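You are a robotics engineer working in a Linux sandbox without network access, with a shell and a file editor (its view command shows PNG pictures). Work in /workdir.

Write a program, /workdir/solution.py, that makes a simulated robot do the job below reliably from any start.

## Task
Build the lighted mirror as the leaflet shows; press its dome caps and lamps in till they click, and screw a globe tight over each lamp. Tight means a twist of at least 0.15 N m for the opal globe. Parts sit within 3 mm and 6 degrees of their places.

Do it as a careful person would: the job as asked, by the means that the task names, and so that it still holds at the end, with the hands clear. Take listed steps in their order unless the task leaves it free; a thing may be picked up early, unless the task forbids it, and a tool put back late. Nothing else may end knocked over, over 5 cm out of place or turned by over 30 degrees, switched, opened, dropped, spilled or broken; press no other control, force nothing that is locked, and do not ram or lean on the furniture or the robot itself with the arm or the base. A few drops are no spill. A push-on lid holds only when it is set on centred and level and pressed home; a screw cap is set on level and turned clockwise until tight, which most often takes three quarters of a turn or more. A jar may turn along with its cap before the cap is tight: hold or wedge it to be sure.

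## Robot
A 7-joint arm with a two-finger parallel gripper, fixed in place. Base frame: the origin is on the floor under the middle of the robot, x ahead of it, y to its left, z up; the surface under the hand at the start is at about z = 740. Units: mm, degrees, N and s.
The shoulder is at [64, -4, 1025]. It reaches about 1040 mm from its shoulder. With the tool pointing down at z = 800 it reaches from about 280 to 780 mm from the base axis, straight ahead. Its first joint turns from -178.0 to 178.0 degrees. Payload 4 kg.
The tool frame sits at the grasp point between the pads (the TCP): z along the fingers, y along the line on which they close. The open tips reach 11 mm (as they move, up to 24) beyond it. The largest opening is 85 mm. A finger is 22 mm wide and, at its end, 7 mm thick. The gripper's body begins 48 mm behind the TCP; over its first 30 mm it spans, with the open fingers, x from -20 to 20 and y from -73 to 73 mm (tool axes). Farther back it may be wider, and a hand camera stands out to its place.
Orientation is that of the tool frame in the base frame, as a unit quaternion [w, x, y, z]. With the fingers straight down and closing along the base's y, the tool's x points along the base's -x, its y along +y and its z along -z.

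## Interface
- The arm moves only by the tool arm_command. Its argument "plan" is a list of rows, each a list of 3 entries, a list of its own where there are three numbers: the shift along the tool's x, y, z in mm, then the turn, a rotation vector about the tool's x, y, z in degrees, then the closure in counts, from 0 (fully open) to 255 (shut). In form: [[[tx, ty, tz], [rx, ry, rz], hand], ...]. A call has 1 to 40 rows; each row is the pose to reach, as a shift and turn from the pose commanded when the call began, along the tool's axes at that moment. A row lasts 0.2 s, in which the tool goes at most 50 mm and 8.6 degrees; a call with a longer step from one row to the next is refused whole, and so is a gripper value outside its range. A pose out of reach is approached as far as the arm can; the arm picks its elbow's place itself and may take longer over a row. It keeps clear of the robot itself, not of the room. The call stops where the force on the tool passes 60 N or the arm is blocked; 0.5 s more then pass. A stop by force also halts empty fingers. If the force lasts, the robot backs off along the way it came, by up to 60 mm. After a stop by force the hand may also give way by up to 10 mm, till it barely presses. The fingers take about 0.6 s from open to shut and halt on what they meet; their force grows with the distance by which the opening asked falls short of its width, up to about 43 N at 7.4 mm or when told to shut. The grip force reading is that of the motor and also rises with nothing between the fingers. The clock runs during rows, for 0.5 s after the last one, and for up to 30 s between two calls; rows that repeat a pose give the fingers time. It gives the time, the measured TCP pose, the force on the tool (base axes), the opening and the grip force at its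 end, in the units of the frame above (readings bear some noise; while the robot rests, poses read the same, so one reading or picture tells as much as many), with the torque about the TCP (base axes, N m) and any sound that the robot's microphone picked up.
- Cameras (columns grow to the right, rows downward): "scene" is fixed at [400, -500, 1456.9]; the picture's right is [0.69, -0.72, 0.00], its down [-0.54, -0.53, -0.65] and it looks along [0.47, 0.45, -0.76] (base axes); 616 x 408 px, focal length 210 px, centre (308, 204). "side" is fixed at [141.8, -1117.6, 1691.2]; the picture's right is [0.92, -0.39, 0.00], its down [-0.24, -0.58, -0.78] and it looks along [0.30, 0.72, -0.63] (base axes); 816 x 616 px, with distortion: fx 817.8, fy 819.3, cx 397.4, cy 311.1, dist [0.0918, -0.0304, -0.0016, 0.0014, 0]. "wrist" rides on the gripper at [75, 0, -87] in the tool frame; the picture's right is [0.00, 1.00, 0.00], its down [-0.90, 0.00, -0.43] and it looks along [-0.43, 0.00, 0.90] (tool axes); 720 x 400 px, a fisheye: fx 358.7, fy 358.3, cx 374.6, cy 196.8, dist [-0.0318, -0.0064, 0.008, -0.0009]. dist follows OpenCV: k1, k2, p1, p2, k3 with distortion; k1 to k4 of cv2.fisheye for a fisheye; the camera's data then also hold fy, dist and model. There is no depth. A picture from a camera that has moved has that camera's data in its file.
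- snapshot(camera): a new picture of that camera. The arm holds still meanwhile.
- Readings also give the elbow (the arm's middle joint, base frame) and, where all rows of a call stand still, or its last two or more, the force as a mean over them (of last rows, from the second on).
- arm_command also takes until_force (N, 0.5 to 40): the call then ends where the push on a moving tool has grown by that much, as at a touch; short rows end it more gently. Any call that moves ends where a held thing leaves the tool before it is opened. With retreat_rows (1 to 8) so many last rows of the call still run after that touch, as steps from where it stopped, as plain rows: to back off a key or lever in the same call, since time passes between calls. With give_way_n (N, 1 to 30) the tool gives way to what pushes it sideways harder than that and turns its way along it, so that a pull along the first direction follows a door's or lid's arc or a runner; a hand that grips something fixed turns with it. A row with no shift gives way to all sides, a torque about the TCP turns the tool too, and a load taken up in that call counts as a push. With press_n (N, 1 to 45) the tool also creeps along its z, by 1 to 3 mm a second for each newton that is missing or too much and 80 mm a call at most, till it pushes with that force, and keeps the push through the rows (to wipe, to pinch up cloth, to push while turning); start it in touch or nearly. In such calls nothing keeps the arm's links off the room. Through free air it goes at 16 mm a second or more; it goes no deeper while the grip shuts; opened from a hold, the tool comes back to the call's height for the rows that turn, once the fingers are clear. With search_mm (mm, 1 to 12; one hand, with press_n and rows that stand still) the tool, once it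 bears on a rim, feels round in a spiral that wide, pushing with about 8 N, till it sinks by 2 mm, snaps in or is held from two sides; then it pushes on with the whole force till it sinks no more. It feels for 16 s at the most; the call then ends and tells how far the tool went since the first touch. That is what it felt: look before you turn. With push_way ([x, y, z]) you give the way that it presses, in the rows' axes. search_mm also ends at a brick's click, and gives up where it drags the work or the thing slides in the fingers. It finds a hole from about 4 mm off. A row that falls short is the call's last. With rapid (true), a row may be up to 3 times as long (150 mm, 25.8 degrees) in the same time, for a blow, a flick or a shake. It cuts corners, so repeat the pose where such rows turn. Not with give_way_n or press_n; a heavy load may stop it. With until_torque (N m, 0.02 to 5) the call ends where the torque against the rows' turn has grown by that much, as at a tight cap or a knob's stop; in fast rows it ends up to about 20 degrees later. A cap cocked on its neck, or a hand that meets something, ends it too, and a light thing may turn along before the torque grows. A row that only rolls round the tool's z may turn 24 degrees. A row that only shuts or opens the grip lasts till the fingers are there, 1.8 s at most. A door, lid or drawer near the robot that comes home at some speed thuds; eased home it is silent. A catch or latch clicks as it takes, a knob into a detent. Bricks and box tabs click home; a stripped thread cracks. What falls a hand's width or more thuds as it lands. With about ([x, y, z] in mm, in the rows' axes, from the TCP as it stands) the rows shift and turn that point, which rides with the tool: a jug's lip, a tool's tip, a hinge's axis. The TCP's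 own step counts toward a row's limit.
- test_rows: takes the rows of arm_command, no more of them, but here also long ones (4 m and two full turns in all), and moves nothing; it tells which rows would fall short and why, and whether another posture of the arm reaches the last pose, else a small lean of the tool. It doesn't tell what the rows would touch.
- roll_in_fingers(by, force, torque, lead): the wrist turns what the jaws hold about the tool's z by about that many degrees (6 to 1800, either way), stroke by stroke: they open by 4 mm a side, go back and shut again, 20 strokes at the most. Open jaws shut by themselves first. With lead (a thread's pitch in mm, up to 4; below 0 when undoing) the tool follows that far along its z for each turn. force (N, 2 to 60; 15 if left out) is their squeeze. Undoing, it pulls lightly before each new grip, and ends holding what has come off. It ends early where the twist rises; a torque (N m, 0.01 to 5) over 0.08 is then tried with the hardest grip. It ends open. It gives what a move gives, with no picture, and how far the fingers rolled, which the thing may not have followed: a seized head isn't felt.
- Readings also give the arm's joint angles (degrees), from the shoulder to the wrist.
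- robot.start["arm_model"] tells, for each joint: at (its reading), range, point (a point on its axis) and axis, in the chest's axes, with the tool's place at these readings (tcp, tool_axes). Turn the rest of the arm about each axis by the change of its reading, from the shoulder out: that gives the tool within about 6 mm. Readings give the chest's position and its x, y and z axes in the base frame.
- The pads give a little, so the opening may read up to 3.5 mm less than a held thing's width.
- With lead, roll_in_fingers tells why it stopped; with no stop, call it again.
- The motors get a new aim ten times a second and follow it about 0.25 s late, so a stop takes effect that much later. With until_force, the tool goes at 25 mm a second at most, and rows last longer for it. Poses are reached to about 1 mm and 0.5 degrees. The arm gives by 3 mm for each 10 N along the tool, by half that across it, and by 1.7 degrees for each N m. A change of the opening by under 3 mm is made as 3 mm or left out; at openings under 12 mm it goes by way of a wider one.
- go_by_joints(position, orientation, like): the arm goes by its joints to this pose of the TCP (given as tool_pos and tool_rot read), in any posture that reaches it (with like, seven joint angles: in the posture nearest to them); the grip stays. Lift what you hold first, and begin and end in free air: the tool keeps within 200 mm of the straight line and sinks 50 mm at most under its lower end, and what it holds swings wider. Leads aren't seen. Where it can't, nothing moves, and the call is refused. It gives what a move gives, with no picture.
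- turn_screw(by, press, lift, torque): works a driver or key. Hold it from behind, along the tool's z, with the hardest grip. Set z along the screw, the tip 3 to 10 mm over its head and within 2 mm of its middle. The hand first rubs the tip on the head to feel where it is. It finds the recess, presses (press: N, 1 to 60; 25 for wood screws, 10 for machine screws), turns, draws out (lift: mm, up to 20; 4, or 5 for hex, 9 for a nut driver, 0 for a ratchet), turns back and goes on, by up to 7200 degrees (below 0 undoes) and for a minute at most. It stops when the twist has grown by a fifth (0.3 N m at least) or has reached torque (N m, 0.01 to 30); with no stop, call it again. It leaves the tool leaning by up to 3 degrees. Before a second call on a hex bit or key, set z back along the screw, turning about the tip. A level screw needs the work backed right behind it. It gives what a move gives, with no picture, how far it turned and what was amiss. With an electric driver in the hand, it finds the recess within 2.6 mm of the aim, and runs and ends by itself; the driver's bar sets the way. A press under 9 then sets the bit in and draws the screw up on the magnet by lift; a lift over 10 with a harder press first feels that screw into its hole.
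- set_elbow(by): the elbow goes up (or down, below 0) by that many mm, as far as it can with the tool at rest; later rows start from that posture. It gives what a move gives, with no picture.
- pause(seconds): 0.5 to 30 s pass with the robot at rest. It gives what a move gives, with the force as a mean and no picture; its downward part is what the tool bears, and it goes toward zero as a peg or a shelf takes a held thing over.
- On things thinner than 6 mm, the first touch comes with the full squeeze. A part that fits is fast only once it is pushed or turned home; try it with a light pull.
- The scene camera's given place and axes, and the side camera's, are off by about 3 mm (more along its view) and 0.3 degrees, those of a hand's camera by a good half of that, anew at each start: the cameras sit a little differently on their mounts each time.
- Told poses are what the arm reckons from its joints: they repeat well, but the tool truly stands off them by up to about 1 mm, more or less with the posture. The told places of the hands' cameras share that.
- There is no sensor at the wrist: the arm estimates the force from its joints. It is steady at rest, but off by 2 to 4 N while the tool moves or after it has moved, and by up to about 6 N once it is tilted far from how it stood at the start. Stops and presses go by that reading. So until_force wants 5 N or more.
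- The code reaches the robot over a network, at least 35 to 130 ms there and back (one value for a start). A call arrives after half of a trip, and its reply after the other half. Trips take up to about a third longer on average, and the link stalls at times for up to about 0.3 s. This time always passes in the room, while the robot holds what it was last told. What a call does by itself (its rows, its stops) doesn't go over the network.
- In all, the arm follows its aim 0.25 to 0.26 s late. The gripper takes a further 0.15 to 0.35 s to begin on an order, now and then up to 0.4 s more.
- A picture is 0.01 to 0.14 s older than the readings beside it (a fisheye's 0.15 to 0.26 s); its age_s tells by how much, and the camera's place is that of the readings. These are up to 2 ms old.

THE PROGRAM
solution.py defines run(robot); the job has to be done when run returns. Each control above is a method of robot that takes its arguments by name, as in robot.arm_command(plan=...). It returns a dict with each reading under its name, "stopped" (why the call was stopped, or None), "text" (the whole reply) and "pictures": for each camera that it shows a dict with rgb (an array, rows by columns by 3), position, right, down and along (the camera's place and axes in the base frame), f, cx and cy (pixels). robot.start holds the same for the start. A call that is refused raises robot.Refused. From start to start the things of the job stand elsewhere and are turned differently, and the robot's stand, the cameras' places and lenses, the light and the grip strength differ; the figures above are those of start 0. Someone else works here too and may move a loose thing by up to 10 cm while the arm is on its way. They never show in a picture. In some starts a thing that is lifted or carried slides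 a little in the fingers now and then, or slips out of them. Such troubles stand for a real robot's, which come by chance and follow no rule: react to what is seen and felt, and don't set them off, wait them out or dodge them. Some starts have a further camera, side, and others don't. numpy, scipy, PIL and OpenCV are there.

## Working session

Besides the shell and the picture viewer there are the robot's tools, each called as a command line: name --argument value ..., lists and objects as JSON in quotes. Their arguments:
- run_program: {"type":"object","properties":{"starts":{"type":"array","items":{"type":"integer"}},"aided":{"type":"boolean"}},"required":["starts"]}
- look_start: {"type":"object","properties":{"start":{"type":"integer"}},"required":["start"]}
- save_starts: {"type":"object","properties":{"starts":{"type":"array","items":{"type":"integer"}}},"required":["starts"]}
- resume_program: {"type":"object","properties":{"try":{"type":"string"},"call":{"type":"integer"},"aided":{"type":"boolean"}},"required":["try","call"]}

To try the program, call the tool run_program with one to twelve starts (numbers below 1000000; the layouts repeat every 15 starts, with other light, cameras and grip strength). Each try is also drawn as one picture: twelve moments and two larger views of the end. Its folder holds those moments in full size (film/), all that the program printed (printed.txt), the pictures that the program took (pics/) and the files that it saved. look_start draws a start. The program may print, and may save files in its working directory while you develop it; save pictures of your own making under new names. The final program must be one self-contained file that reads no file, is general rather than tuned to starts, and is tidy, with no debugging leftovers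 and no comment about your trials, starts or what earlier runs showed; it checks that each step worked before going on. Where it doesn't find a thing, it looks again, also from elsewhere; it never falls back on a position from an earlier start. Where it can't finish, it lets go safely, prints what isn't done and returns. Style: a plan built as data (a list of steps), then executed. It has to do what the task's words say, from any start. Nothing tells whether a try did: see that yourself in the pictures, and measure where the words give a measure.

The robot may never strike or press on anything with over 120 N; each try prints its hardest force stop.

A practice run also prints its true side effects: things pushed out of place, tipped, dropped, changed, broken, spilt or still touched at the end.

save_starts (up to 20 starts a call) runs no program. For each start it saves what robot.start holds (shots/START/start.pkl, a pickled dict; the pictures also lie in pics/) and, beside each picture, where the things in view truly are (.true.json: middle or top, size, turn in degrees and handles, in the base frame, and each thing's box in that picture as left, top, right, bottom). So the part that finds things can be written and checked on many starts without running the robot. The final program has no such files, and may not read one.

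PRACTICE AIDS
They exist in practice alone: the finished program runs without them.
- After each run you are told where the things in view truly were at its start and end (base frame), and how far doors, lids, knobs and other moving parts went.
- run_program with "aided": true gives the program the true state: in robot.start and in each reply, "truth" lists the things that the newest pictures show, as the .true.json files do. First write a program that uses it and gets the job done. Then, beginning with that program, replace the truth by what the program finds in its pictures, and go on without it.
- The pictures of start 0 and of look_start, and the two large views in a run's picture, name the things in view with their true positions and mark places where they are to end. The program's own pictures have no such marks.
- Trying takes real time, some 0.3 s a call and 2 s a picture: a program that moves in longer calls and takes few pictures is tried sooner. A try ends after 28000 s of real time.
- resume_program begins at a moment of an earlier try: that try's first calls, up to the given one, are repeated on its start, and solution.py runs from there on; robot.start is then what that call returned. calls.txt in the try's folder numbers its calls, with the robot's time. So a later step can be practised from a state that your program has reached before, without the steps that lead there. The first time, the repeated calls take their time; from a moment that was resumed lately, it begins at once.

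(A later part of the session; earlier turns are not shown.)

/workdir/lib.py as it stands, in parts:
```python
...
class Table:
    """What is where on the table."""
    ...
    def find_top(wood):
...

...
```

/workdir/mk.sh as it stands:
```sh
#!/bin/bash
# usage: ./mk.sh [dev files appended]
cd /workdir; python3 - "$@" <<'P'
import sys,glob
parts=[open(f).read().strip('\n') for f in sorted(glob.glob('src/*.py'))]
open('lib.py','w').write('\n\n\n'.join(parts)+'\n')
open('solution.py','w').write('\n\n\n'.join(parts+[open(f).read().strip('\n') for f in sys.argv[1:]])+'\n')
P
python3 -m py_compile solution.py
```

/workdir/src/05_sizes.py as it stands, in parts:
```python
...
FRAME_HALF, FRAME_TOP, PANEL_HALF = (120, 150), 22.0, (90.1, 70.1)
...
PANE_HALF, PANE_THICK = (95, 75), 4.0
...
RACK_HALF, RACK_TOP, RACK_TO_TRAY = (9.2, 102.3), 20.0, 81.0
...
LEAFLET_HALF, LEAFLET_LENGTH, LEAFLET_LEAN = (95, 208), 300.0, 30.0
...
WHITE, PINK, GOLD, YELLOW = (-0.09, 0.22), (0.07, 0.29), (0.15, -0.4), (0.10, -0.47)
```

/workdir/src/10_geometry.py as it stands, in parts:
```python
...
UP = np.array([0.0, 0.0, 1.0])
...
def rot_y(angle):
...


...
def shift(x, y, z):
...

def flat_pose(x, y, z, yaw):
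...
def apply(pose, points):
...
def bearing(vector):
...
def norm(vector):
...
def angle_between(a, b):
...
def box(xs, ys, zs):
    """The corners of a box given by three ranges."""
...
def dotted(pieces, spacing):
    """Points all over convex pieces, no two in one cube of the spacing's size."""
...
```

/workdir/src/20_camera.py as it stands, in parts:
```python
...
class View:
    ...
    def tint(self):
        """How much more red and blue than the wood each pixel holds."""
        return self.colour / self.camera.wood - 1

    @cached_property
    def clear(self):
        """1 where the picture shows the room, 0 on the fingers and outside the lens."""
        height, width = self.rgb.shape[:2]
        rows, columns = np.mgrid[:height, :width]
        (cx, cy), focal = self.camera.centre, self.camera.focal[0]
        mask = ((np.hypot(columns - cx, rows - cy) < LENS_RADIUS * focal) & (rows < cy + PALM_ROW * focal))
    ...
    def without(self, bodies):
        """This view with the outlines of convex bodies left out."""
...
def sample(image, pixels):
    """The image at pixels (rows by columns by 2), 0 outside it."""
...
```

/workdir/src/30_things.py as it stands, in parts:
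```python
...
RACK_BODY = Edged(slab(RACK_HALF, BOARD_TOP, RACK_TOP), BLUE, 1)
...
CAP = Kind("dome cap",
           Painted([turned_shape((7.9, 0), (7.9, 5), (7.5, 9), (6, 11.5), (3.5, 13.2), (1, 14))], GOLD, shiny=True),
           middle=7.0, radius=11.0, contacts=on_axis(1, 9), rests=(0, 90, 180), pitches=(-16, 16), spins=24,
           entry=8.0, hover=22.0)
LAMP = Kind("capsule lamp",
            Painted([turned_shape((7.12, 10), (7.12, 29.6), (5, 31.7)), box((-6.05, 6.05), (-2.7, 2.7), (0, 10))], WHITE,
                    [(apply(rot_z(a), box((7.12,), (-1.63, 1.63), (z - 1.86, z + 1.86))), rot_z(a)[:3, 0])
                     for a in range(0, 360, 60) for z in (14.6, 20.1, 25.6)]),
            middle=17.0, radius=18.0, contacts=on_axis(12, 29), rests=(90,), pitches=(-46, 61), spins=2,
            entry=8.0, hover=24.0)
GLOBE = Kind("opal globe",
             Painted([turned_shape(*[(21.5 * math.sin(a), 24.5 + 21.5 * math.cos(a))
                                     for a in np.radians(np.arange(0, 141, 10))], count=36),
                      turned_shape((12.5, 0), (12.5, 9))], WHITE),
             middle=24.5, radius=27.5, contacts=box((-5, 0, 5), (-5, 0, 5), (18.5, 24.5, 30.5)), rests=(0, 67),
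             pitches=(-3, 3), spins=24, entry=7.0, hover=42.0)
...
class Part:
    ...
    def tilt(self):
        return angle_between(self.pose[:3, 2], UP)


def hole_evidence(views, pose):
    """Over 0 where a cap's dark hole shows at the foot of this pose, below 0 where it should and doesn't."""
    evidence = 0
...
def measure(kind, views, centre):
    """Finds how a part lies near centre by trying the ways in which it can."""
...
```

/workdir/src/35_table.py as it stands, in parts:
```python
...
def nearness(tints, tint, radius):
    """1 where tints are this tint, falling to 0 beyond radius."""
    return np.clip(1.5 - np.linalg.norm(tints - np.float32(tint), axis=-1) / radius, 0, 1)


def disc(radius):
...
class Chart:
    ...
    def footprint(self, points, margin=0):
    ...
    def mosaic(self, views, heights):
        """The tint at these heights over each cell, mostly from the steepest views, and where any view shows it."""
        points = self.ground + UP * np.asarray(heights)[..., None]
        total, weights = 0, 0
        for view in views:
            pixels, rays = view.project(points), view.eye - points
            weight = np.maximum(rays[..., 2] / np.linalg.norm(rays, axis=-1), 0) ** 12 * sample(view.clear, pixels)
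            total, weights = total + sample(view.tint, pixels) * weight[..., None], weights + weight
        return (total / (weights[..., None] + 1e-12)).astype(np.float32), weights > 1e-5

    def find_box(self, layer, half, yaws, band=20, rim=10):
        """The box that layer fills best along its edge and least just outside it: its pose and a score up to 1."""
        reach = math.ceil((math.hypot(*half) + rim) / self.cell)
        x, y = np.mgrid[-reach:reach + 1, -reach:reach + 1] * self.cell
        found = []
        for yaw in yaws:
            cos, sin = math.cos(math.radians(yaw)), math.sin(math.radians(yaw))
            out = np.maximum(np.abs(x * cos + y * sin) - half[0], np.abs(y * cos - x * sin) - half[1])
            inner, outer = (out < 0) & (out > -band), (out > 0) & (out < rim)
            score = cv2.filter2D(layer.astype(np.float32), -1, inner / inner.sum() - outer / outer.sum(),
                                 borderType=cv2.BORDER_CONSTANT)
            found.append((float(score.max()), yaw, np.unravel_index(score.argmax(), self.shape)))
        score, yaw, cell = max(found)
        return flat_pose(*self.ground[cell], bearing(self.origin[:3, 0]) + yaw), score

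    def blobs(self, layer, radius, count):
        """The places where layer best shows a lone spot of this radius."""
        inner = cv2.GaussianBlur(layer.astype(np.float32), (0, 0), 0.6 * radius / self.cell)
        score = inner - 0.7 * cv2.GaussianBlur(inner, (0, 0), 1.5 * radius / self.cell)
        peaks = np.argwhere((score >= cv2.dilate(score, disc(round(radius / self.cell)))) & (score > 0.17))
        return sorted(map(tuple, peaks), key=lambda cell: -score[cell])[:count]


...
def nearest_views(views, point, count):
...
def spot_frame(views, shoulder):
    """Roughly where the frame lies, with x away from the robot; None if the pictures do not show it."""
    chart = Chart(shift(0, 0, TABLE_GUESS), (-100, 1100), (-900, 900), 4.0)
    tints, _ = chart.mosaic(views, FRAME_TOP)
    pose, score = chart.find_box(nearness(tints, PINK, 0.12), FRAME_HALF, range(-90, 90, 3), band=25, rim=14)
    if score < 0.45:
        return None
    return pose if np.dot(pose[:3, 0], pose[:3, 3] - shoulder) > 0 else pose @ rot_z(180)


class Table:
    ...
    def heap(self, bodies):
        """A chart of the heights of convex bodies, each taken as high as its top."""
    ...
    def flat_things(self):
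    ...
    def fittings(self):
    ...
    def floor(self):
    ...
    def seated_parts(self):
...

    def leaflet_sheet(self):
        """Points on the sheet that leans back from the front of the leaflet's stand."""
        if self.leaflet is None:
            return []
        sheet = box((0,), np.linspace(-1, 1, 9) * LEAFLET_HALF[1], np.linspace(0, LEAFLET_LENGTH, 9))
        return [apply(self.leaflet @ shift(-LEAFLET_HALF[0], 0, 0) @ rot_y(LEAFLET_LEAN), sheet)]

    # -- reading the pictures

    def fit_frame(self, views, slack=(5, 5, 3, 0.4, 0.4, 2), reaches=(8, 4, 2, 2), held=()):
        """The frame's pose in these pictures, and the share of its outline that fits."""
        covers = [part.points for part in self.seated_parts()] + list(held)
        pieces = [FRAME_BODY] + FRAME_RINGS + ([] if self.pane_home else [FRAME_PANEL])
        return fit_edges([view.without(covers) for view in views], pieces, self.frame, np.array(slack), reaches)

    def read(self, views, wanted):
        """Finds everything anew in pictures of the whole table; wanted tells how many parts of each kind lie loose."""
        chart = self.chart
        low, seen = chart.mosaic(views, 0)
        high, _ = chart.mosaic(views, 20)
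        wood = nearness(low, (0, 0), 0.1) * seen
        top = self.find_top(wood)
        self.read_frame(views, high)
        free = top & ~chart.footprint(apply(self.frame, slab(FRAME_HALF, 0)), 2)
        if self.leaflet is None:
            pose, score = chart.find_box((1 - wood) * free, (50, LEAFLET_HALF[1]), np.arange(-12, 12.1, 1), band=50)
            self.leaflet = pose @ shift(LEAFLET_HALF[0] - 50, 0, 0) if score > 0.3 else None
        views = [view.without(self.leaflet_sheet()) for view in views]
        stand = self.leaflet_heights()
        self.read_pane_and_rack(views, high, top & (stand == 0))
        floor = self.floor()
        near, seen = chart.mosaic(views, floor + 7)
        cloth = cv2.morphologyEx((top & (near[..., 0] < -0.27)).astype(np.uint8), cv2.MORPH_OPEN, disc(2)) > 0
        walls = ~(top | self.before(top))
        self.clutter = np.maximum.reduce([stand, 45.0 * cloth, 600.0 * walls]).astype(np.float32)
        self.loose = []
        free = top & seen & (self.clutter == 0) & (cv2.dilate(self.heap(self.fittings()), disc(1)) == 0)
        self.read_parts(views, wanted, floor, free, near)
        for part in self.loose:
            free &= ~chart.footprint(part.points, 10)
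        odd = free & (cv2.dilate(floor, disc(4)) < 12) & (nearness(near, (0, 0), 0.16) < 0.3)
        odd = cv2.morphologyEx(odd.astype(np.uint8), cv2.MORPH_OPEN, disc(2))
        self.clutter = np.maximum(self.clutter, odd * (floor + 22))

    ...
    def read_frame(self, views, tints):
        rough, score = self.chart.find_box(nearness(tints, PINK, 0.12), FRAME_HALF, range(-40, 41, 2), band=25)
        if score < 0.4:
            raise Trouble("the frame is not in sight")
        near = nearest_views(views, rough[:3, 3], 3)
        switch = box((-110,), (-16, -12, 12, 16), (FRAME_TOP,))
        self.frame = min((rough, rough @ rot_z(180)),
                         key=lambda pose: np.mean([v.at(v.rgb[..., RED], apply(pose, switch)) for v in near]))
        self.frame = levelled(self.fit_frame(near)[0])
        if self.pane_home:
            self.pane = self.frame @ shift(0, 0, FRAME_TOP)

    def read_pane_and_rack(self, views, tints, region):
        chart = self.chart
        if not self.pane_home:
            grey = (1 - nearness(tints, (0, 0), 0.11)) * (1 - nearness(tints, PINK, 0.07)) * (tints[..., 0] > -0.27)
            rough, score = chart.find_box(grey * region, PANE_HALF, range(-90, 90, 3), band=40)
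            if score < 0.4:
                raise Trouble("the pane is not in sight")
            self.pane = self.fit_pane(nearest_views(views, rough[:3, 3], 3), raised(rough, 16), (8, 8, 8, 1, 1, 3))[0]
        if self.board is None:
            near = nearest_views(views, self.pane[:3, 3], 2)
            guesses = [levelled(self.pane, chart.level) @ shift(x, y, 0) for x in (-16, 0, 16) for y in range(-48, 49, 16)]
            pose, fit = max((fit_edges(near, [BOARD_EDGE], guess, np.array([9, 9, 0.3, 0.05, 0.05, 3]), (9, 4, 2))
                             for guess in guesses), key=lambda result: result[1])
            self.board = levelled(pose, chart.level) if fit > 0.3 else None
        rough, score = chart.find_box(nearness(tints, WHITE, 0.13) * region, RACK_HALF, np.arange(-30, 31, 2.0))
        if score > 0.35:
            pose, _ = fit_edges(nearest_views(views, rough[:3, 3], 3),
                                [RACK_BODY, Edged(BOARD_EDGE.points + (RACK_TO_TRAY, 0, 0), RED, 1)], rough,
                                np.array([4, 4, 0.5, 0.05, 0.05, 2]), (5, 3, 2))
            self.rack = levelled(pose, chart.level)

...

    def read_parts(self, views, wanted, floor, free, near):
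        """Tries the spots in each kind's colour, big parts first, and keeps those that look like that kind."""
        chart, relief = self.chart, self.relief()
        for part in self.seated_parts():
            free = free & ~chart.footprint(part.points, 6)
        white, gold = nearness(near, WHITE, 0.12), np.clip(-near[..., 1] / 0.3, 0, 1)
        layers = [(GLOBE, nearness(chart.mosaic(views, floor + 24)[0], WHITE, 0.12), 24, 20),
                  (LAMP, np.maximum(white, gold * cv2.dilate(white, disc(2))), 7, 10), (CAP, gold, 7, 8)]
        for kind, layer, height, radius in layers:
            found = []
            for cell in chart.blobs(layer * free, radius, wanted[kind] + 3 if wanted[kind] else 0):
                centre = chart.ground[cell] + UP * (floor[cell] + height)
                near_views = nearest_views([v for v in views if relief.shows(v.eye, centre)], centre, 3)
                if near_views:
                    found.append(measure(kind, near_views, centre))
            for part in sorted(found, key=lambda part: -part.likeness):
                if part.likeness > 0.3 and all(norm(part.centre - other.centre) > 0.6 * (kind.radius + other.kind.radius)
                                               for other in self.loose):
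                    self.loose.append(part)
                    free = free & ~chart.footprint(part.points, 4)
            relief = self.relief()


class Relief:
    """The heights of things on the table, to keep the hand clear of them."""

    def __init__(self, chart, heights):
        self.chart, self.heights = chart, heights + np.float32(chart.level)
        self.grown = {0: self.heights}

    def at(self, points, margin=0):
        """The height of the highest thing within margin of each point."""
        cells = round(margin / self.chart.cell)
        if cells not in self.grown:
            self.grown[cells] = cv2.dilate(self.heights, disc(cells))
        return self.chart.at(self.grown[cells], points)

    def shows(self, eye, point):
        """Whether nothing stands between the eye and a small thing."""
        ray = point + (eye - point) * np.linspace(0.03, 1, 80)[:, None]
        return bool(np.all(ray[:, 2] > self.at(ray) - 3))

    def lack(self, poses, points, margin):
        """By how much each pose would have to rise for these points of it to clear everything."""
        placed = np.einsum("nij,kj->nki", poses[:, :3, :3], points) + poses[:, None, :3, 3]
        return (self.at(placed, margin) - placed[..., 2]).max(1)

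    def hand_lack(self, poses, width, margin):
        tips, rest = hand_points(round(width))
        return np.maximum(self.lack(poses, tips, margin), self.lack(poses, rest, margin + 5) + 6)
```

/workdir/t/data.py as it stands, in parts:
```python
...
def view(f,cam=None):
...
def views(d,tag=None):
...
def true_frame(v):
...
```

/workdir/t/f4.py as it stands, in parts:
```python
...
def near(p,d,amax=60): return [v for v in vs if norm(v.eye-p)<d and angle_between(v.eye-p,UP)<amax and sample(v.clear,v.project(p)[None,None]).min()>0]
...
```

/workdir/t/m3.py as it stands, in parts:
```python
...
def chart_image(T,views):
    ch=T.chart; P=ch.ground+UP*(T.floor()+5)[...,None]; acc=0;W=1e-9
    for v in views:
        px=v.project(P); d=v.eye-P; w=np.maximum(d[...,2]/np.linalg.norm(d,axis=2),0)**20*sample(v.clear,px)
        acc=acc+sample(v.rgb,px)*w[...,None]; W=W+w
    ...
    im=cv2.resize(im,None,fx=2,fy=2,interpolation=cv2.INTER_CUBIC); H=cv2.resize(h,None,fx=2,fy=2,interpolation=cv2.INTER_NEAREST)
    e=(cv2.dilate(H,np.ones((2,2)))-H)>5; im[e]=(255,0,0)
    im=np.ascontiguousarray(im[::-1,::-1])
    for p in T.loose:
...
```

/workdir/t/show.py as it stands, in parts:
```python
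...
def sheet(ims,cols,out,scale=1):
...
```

```bash
cd /workdir; python3 - <<'P'
s=open('src/20_camera.py').read()
s=s.replace('''        """How much more red and blue than the wood each pixel holds."""
        return self.colour / self.camera.wood - 1
''','''        """How much more red and blue than the wood each pixel holds."""
        return self.colour / self.camera.wood - 1

    @cached_property
    def light(self):
        """How bright each pixel is beside the rest of the picture."""
        green = self.rgb[..., 1].astype(np.float32)
        return green / np.percentile(green[self.clear > 0], 60)
''')
open('src/20_camera.py','w').write(s)
s=open('src/35_table.py').read()
s=s.replace('''    return np.clip(1.5 - np.linalg.norm(tints - np.float32(tint), axis=-1) / radius, 0, 1)
''','''    return np.clip(1.5 - np.linalg.norm(tints[..., :2] - np.float32(tint), axis=-1) / radius, 0, 1)


def whiteness(tints):
    return nearness(tints, WHITE, 0.12) * np.clip((tints[..., 2] - 0.55) / 0.2, 0, 1)


def woodness(tints):
    return nearness(tints, (0, 0), 0.1) * (tints[..., 2] > 0)
''')
s=s.replace('''"""The tint at these heights over each cell, mostly from the steepest views, and where any view shows it."""''','''"""Tint and light at these heights over each cell, mostly from the steepest views; 0 where none shows it."""''')
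s=s.replace('''            total, weights = total + sample(view.tint, pixels) * weight[..., None], weights + weight
        return (total / (weights[..., None] + 1e-12)).astype(np.float32), weights > 1e-5
''','''            total = total + sample(np.dstack([view.tint, view.light]), pixels) * weight[..., None]
            weights = weights + weight
        return (total / np.where(weights > 1e-5, weights, np.inf)[..., None]).astype(np.float32)
''')
a=s.index('    def find_box'); b=s.index('    def blobs')
s=s[:a]+'''    def find_box(self, inside, outside, half, yaws, band=20, rim=10):
        """The box best filled by one layer along its edge and by another round it: its pose and a score up to 1."""
        def mean(layer, kernel):
            return cv2.filter2D(layer.astype(np.float32), -1, kernel / kernel.sum(), borderType=cv2.BORDER_CONSTANT)

        reach = math.ceil((math.hypot(*half) + rim) / self.cell)
        x, y = np.mgrid[-reach:reach + 1, -reach:reach + 1] * self.cell
        found = []
        for yaw in yaws:
            cos, sin = math.cos(math.radians(yaw)), math.sin(math.radians(yaw))
            out = np.maximum(np.abs(x * cos + y * sin) - half[0], np.abs(y * cos - x * sin) - half[1])
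            score = mean(inside, (out < 0) & (out > -band)) + mean(outside, (out > 0) & (out < rim)) - 1
            found.append((float(score.max()), yaw, np.unravel_index(score.argmax(), self.shape)))
        score, yaw, cell = max(found)
        return flat_pose(*self.ground[cell], bearing(self.origin[:3, 0]) + yaw), score

'''+s[b:]
s=s.replace('''    tints, _ = chart.mosaic(views, FRAME_TOP)
    pose, score = chart.find_box(nearness(tints, PINK, 0.12), FRAME_HALF, range(-90, 90, 3), band=25, rim=14)
''','''    pink = nearness(chart.mosaic(views, FRAME_TOP), PINK, 0.12)
    pose, score = chart.find_box(pink, 1 - pink, FRAME_HALF, range(-90, 90, 3), band=25, rim=14)
''')
s=s.replace('''        low, seen = chart.mosaic(views, 0)
        high, _ = chart.mosaic(views, 20)
        wood = nearness(low, (0, 0), 0.1) * seen
''','''        wood, high = woodness(chart.mosaic(views, 0)), chart.mosaic(views, 20)
''')
s=s.replace('''            pose, score = chart.find_box((1 - wood) * free, (50, LEAFLET_HALF[1]), np.arange(-12, 12.1, 1), band=50)
''','''            pose, score = chart.find_box((1 - wood) * free, wood, (50, LEAFLET_HALF[1]), range(-12, 13), band=50)
''')
s=s.replace("near, seen = chart.mosaic(views, floor + 7)","near = chart.mosaic(views, floor + 7)")
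s=s.replace("free = top & seen & (self","free = top & (near[..., 2] > 0) & (self")
s=s.replace('''        rough, score = self.chart.find_box(nearness(tints, PINK, 0.12), FRAME_HALF, range(-40, 41, 2), band=25)
''','''        pink = nearness(tints, PINK, 0.12)
        rough, score = self.chart.find_box(pink, 1 - pink, FRAME_HALF, range(-40, 41, 2), band=25)
''')
s=s.replace('''            grey = (1 - nearness(tints, (0, 0), 0.11)) * (1 - nearness(tints, PINK, 0.07)) * (tints[..., 0] > -0.27)
            rough, score = chart.find_box(grey * region, PANE_HALF, range(-90, 90, 3), band=40)
''','''            plain = np.maximum(woodness(tints), nearness(tints, PINK, 0.07))
            grey = (1 - plain) * (tints[..., 0] > -0.27) * region
            rough, score = chart.find_box(grey, plain, PANE_HALF, range(-90, 90, 3), band=40)
''')
s=s.replace("chart.find_box(nearness(tints, WHITE, 0.13) * region, RACK_HALF, np.arange(-30, 31, 2.0))","chart.find_box(whiteness(tints) * region, woodness(tints), RACK_HALF, range(-30, 31, 2))")
s=s.replace("white, gold = nearness(near, WHITE, 0.12),","white, gold = whiteness(near),")
s=s.replace("nearness(chart.mosaic(views, floor + 24)[0], WHITE, 0.12)","whiteness(chart.mosaic(views, floor + 24))")
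open('src/35_table.py','w').write(s)
P
./mk.sh; python3 -m t.m3 008_start14 008_start5
```

```text
008_start14 18.4 s [4, 3, 9]
   pane (array([  12.8, -267.3,   16. ]), array([-0.8, -0. ,  3.1]))   board (array([  14.2, -292.6,   -0.7]), array([0. , 0. , 3.2]))   rack (array([-94.2, 288. ,  -0.7]), array([0. , 0. , 3.2]))   leaflet (array([263.7, -16.6,  -0.7]), array([0. , 0. , 4.3]))
   globe [ 73. 273.  33.] 1.00 tilt 0  0 
   globe [237. 281.  26.] 1.00 tilt 0 [ 1.1 -1.   3.3] 0 
   globe [-260.  318.   25.] 0.99 tilt 0  90 
   globe [ 483. -598.   29.] 0.54 tilt 0  0 
   globe [221. 210.  45.] 0.54 tilt 0  67 
   globe [ 161. -747.   41.] 0.54 tilt 0  0 
   globe [-364.  -76.   39.] 0.50 tilt 0  0 
   globe [  68. -224.   61.] 0.45 tilt 0  0 
   globe [  77. -315.   36.] 0.43 tilt 0  0 
    lamp [-15. 274.  13.] 0.53 tilt 133  0 160
    lamp [ -5. 386.  -2.] 0.49 tilt 122  90 44
    lamp [  79. -189.   10.] 0.48 tilt 134  0 -34
   e cap [ 273. -317.    6.] 0.88 tilt 0 [ 0.6 -1.3 -0.2] 0 
   e cap [-168. -456.    7.] 0.86 tilt 0 [ 0.3 -0.4  0.8] 0 
   e cap [-271. -329.    7.] 0.82 tilt 0 [ 0.6 -0.3  1.1] 0 
   e cap [ -41. -408.   15.] 0.82 tilt 0 [ 0.2 -0.6  0.4] 0 
008_start5 18.1 s [4, 8, 9]
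   pane (array([ -30. , -261.7,   16.6]), array([-0. ,  0.2, -1.3]))   board (array([ -30.9, -286.8,   -0. ]), array([ 0. ,  0. , -1.3]))   rack (array([-94.8, 299.4,  -0. ]), array([ 0. ,  0. , -1.2]))   leaflet (array([242.1, -22.2,  -0. ]), array([ 0. ,  0. , -4.3]))
   globe [ 86. 533.  26.] 1.00 tilt 62 [-1.1  1.   4.7] 67 
   globe [-57. 480.  28.] 1.00 tilt 52  0 
   globe [170. 263.  27.] 1.00 tilt 0  90 
   globe [ 18. 217.  35.] 0.98 tilt 0 [0.4 0.4 4.2] 0 
   globe [-396. -323.   42.] 0.59 tilt 0  0 
   globe [-390.   82.   36.] 0.54 tilt 0  72 
   globe [ 112. -749.   41.] 0.53 tilt 0  0 
   globe [-393.  -67.   38.] 0.52 tilt 0  0 
   globe [-388.  145.   39.] 0.51 tilt 0  72 
    lamp [-146.  281.    8.] 0.85 tilt 83 [-0.4 -0.7  1.4] 90 2
    lamp [-398. -431.   -3.] 0.61 tilt 144  0 -17
    lamp [-400. -625.   -1.] 0.59 tilt 124  0 -36
    lamp [-390. -105.   -6.] 0.56 tilt 128  0 -20
    lamp [-19. 283.  16.] 0.53 tilt 137  0 157
    lamp [  66. -198.   28.] 0.51 tilt 114  0 -78
    lamp [  2. 391.   5.] 0.48 tilt 124  0 -17
    lamp [ -11. -337.   33.] 0.43 tilt 113  0 156
   e cap [-222. -421.    7.] 0.83 tilt 0 [ 1.2  0.9 -0.5] 0 
   e cap [-190. -253.    8.] 0.80 tilt 0 [1.4 0.8 0.7] 0 
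   e cap [-104. -420.    7.] 0.80 tilt 0 [ 1.4  0.  -0.3] 0 
   e cap [ 154. -286.    8.] 0.74 tilt 0 [1.6 0.8 0.8] 0 
```

View /workdir/v/a.png

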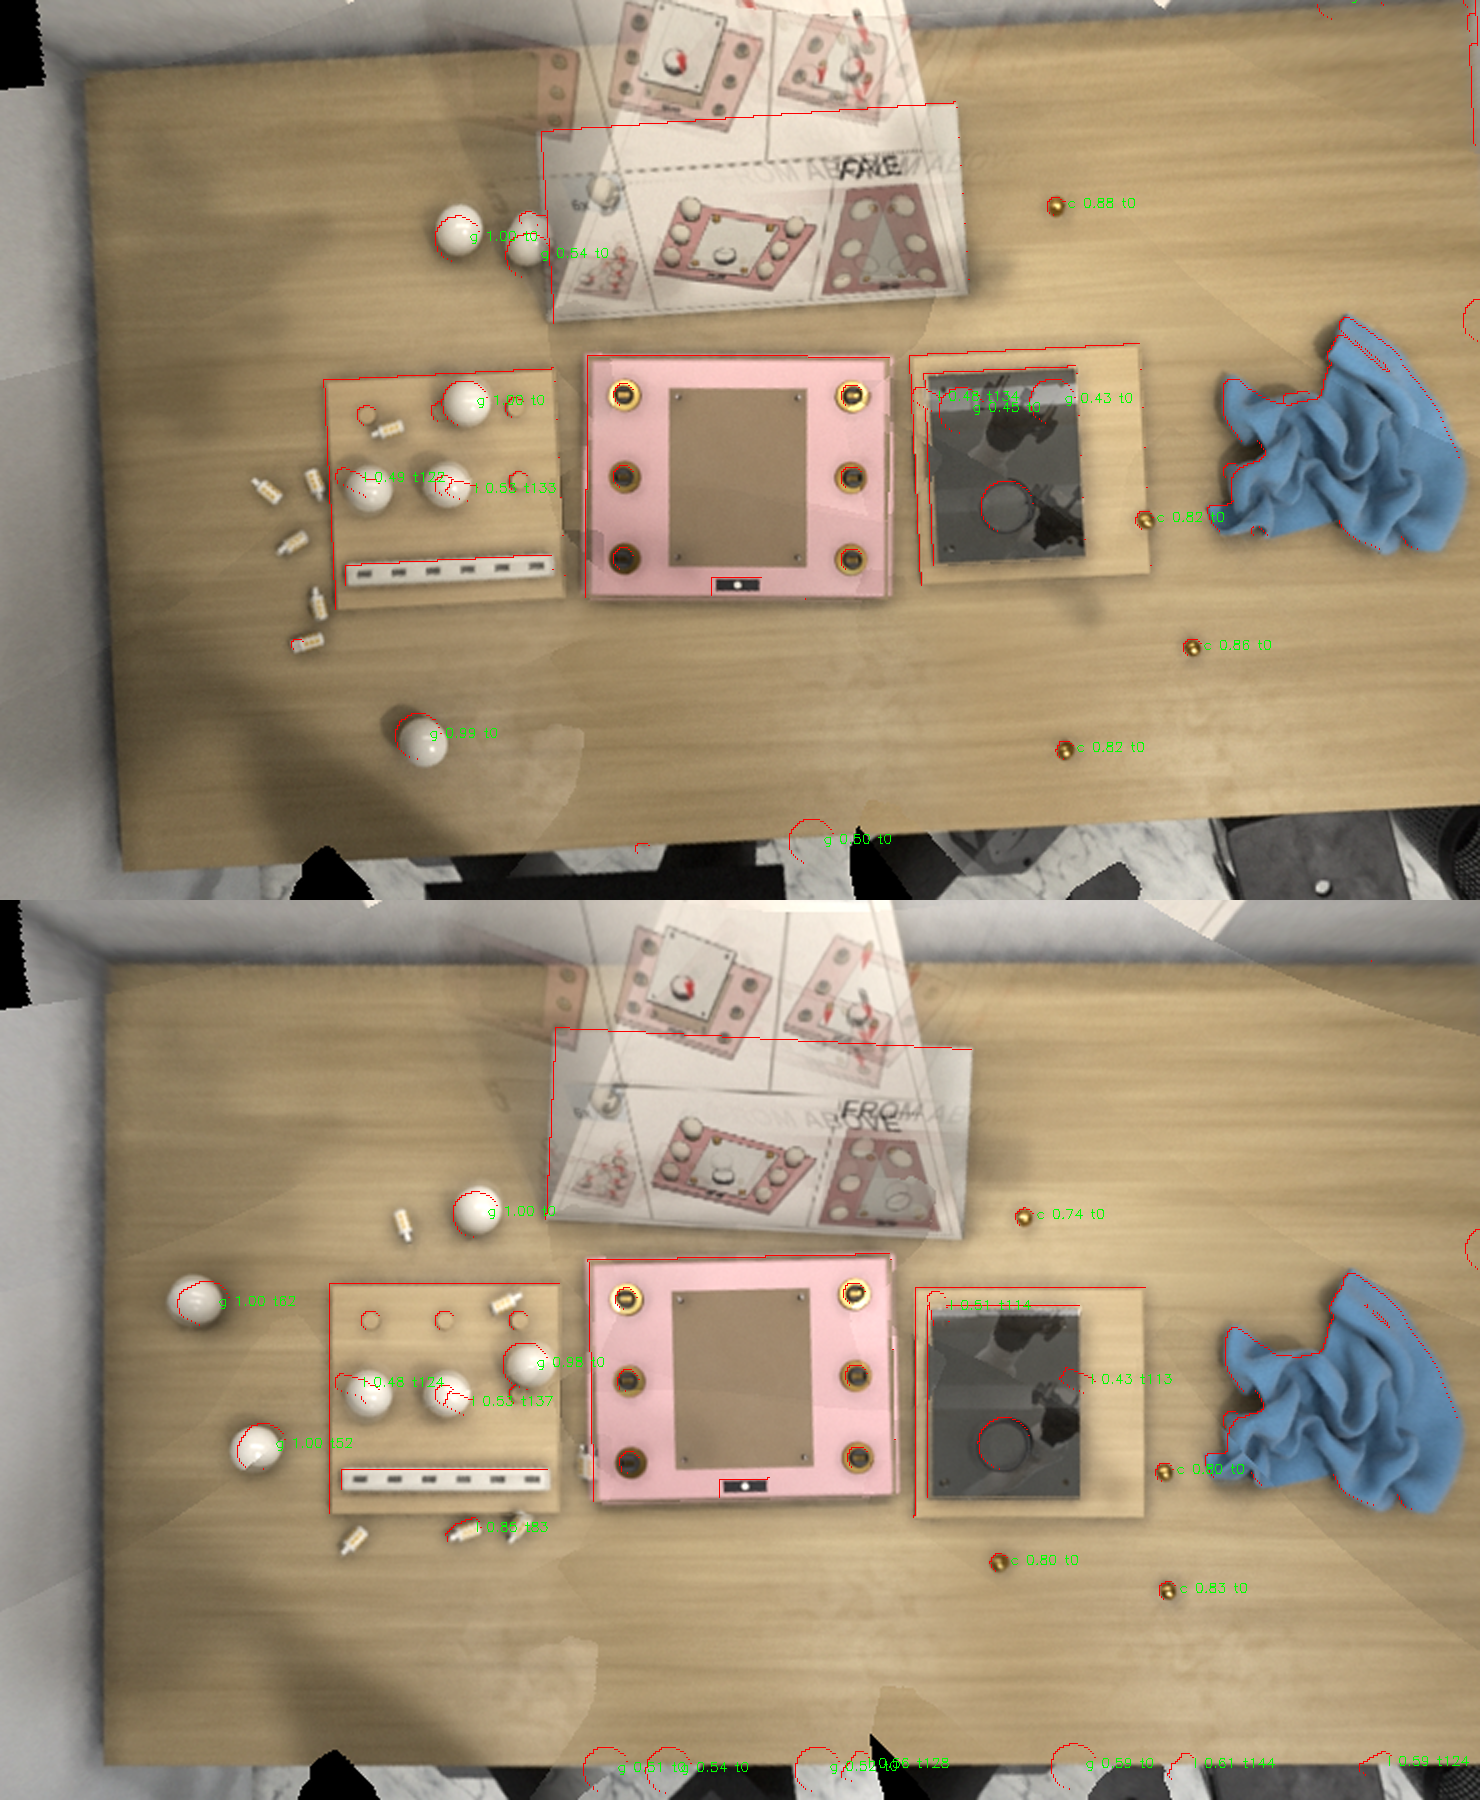

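```bash
cd /workdir; python3 - <<'P'
from t.data import *
ims=[]
for s in(14,5,7):
    vs=views(f'runs/008_start{s}','survey'); T=Table(true_frame(vs[4])); m=T.chart.mosaic(vs,7)
    w=woodness(m); top=T.find_top(w)
    ims.append((np.dstack([w,top*.4,m[...,2]/2]).clip(0,1)*255).astype(np.uint8)[::-1,::-1].copy())
    ims.append((np.dstack([whiteness(m),np.clip(-m[...,1]/.3,0,1),nearness(m,PINK,.12)])*255).astype(np.uint8)[::-1,::-1].copy())
sheet(ims,2,'v/a.png')
P
```

```text
(no output)
```

View /workdir/v/a.png

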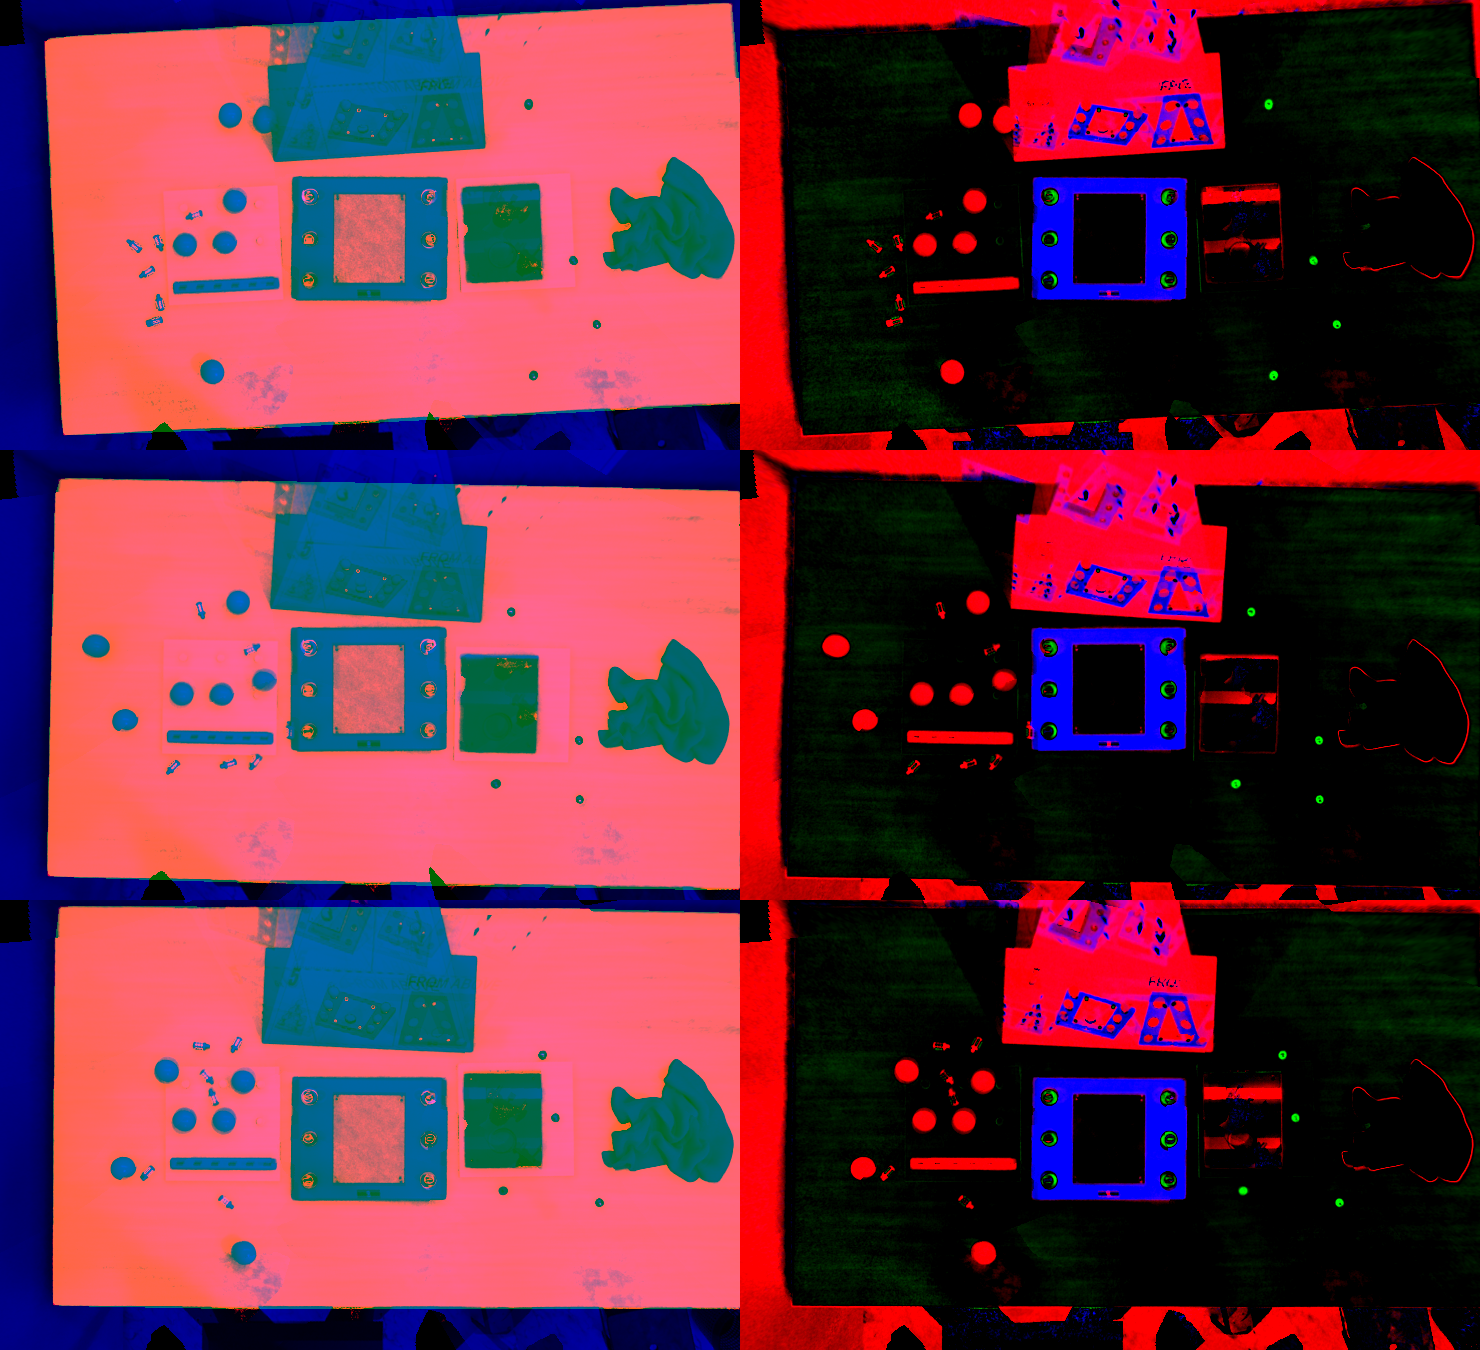

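```bash
cd /workdir; python3 - <<'P'
s=open('src/35_table.py').read()
a=s.index('    def read_parts'); b=s.index('class Relief')
s=s[:a]+'''    def read_parts(self, views, wanted, floor, free, near):
        """Tries the spots in each kind's colour, big parts first, and keeps those that look most like that kind."""
        chart = self.chart
        white = cv2.morphologyEx(whiteness(near), cv2.MORPH_CLOSE, disc(2))
        layers = [(GLOBE, whiteness(chart.mosaic(views, floor + 24)), 20), (LAMP, white, 9),
                  (CAP, np.clip(-near[..., 1] / 0.3, 0, 1), 8)]
        for kind, layer, radius in layers:
            relief, found = self.relief(), []
            for part in self.loose + self.seated_parts():
                free = free & ~chart.footprint(part.points, 4)
            for cell in chart.blobs(layer * free, radius, 3 * wanted[kind]):
                centre = chart.ground[cell] + UP * (floor[cell] + (24 if kind is GLOBE else 7))
                near_views = nearest_views([v for v in views if relief.shows(v.eye, centre)], centre, 3)
                if near_views and sum(part.likeness > 0.7 for part in found) < wanted[kind]:
                    part = measure(kind, self.uncluttered(near_views, centre), centre)
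                    if part.likeness > 0.35 and norm(part.centre - centre) < kind.radius:
                        found.append(part)
                        found = [p for p in found if not any(p.overlaps(q) and p.likeness < q.likeness for q in found)]
            self.loose += sorted(found, key=lambda part: -part.likeness)[:wanted[kind]]

    def uncluttered(self, views, centre):
        """The views without the pale things that might be taken for a piece of the part at centre."""
        bodies = self.leaflet_bodies() + [part.points for part in self.loose + self.seated_parts()
                                          if part.kind is GLOBE and norm(part.centre - centre) > 22]
        if self.rack is not None:
            bodies.append(apply(self.rack, dotted([RACK_BODY.points], 12)))
        return [view.without(bodies) for view in views]


'''+s[b:]
a=s.index('    def leaflet_sheet'); b=s.index('    # -- reading the pictures')
s=s[:a]+'''    def leaflet_bodies(self):
        """Points on the leaflet's foot plate and on the sheet that leans back from its front."""
        if self.leaflet is None:
            return []
        depth, width = LEAFLET_HALF
        across, front = np.linspace(-width, width, 9), self.leaflet @ shift(-depth, 0, 0)
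        return [apply(front, box(np.linspace(0, 2 * depth, 9), across, (0,))),
                apply(front @ rot_y(LEAFLET_LEAN), box((0,), across, np.linspace(0, LEAFLET_LENGTH, 9)))]

'''+s[b:]
s=s.replace("self.leaflet_sheet()","self.leaflet_bodies()")
s=s.replace('''        free = top & (near[..., 2] > 0) & (self.clutter == 0) & (cv2.dilate(self.heap(self.fittings()), disc(1)) == 0)
''','''        free = (cv2.erode(top.astype(np.uint8), disc(8)) > 0) & (near[..., 2] > 0) & (self.clutter == 0)
        free &= cv2.dilate(self.heap(self.fittings() + ([] if self.pane_home else self.flat_things()[1:2])), disc(1)) < 16
''')
open('src/35_table.py','w').write(s)
s=open('src/30_things.py').read()
s=s.replace('''        return angle_between(self.pose[:3, 2], UP)
''','''        return angle_between(self.pose[:3, 2], UP)

    def overlaps(self, other):
        return norm(self.centre - other.centre) < 0.36 * (self.kind.radius + other.kind.radius)
''')
open('src/30_things.py','w').write(s)
P
sed -i 's/e=(cv2.dilate(H,np.ones((2,2)))-H)>5/e=(cv2.dilate(H,np.ones((2,2)))-cv2.erode(H,np.ones((2,2))))>5/' t/m3.py
./mk.sh; python3 -m t.m3 008_start14 008_start5 008_start7 | cut -c1-100 > /tmp/o; cat /tmp/o; python3 -c "
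import cv2;a=cv2.imread('/workdir/v/a.png');cv2.imwrite('/workdir/v/a.png',cv2.resize(a[:,:1350],None,fx=.75,fy=.75,interpolation=cv2.INTER_AREA))"
```

```text
008_start14 16.3 s [4, 6, 6]
   pane (array([  12.8, -267.3,   16. ]), array([-0.8, -0. ,  3.1]))   board (array([  14.2, -292.6,
   globe [ 73. 273.  33.] 1.00 tilt 0  0 
   globe [-12. 366.  34.] 1.00 tilt 0 [ 0.8 -0.6  3.8] 0 
   globe [ -8. 293.  34.] 1.00 tilt 0 [ 0.7 -0.4  3.6] 0 
   globe [237. 281.  26.] 1.00 tilt 0 [ 1.1 -1.   3.3] 0 
   globe [-260.  318.   25.] 0.99 tilt 0  90 
   globe [224. 216.  36.] 0.96 tilt 0  67 
    lamp [ -9. 421.  10.] 0.95 tilt 96 [ 1.1 -0.4  3.6] 90 0
    lamp [-166.  428.    7.] 0.93 tilt 87 [ 1.6 -1.2  1. ] 90 -90
    lamp [-16. 470.   6.] 0.92 tilt 87 [-0.6 -0.3 -0.3] 90 1
    lamp [-129.  419.    7.] 0.89 tilt 98 [ 0.3 -0.1  0.6] 90 -91
    lamp [-68. 443.   9.] 0.88 tilt 92 [ 1.3 -1.6  2.4] 90 0
    lamp [ 46. 350.  16.] 0.88 tilt 93 [ 1.3 -0.7  1.8] 90 72
   e cap [ 273. -317.    6.] 0.88 tilt 0 [ 0.6 -1.3 -0.2] 0 
   e cap [-168. -456.    7.] 0.86 tilt 0 [ 0.3 -0.4  0.8] 0 
   e cap [-271. -329.    7.] 0.82 tilt 0 [ 0.6 -0.3  1.1] 0 
   e cap [ -41. -408.   15.] 0.82 tilt 0 [ 0.2 -0.6  0.4] 0 
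008_start5 16.9 s [4, 6, 6]
   pane (array([ -30. , -261.7,   16.6]), array([-0. ,  0.2, -1.3]))   board (array([ -30.9, -286.8,
   globe [ 86. 533.  26.] 1.00 tilt 62 [-1.1  1.   4.7] 67 
   globe [-57. 480.  28.] 1.00 tilt 52  0 
   globe [170. 263.  27.] 1.00 tilt 0  90 
   globe [ -7. 371.  35.] 1.00 tilt 0 [-0.2  0.4  3.9] 0 
   globe [ -9. 297.  34.] 1.00 tilt 0 [-0.3  1.1  3.5] 0 
   globe [ 18. 217.  35.] 0.98 tilt 0 [0.4 0.4 4.2] 0 
    lamp [-142.  229.   12.] 0.90 tilt 70 [-0.1 -0.1  1.5] 72 -2
    lamp [160. 335.   7.] 0.87 tilt 98 [0.9 0.  0.1] 90 -4
    lamp [-153.  392.    9.] 0.87 tilt 85 [ 0.6 -1.   2. ] 90 1
    lamp [-146.  281.    8.] 0.85 tilt 83 [-0.4 -0.7  1.4] 90 2
    lamp [-83. 157.   5.] 0.83 tilt 85 [-2.1  2.2 -2.1] 90 85
    lamp [ 86. 222.  12.] 0.71 tilt 126 [ -5.9 -11.4  -2.6] 90 73
   e cap [-222. -421.    7.] 0.83 tilt 0 [ 1.2  0.9 -0.5] 0 
   e cap [-190. -253.    8.] 0.80 tilt 0 [1.4 0.8 0.7] 0 
   e cap [-104. -420.    7.] 0.80 tilt 0 [ 1.4  0.  -0.3] 0 
   e cap [ 154. -286.    8.] 0.74 tilt 0 [1.6 0.8 0.8] 0 
008_start7 16.3 s [4, 6, 6]
   pane (array([  41.1, -267.5,   14.9]), array([-0.4, -0.4,  1.1]))   board (array([  41.4, -293.9,
   globe [128. 399.  36.] 1.00 tilt 42 [ 0.7 -1.5  4.7] 0 
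   globe [109. 258.  37.] 1.00 tilt 0  90 
   globe [ 34. 293.  36.] 1.00 tilt 0 [ 0.3 -0.7  5.5] 0 
   globe [-224.  258.   26.] 1.00 tilt 0 [-0.2 -0.4  3.3] 0 
   globe [-59. 484.  27.] 0.99 tilt 0  90 
   globe [ 34. 367.  36.] 0.99 tilt 0 [ 0.7 -0.9  5. ] 0 
    lamp [-70. 443.   8.] 0.93 tilt 92 [ 1.3 -1.5  1.4] 90 91
    lamp [187. 268.  10.] 0.93 tilt 93 [ 1.6 -0.9  2.5] 90 -1
    lamp [ 80. 312.  17.] 0.91 tilt 85 [-1.7 -1.6  2.5] 90 1
    lamp [184. 337.   9.] 0.91 tilt 96 [ 0.5 -0.5  2.3] 90 0
    lamp [120. 325.  18.] 0.91 tilt 100 [0.6 0.6 2.7] 90 43
    lamp [-127.  287.    8.] 0.90 tilt 92 [1.1 0.8 0.9] 90 -1
   e cap [-101. -269.    6.] 0.98 tilt 180 [-0.1 -0.  -0.5] 180 
   e cap [-124. -461.    9.] 0.86 tilt 0 [-0.5 -0.1  1.8] 0 
   e cap [  45. -371.   15.] 0.85 tilt 0 [ 0.3 -0.3 -0.4] 0 
   e cap [ 172. -346.    5.] 0.80 tilt 0 [ 1.2 -1.  -1.9] 0 
```

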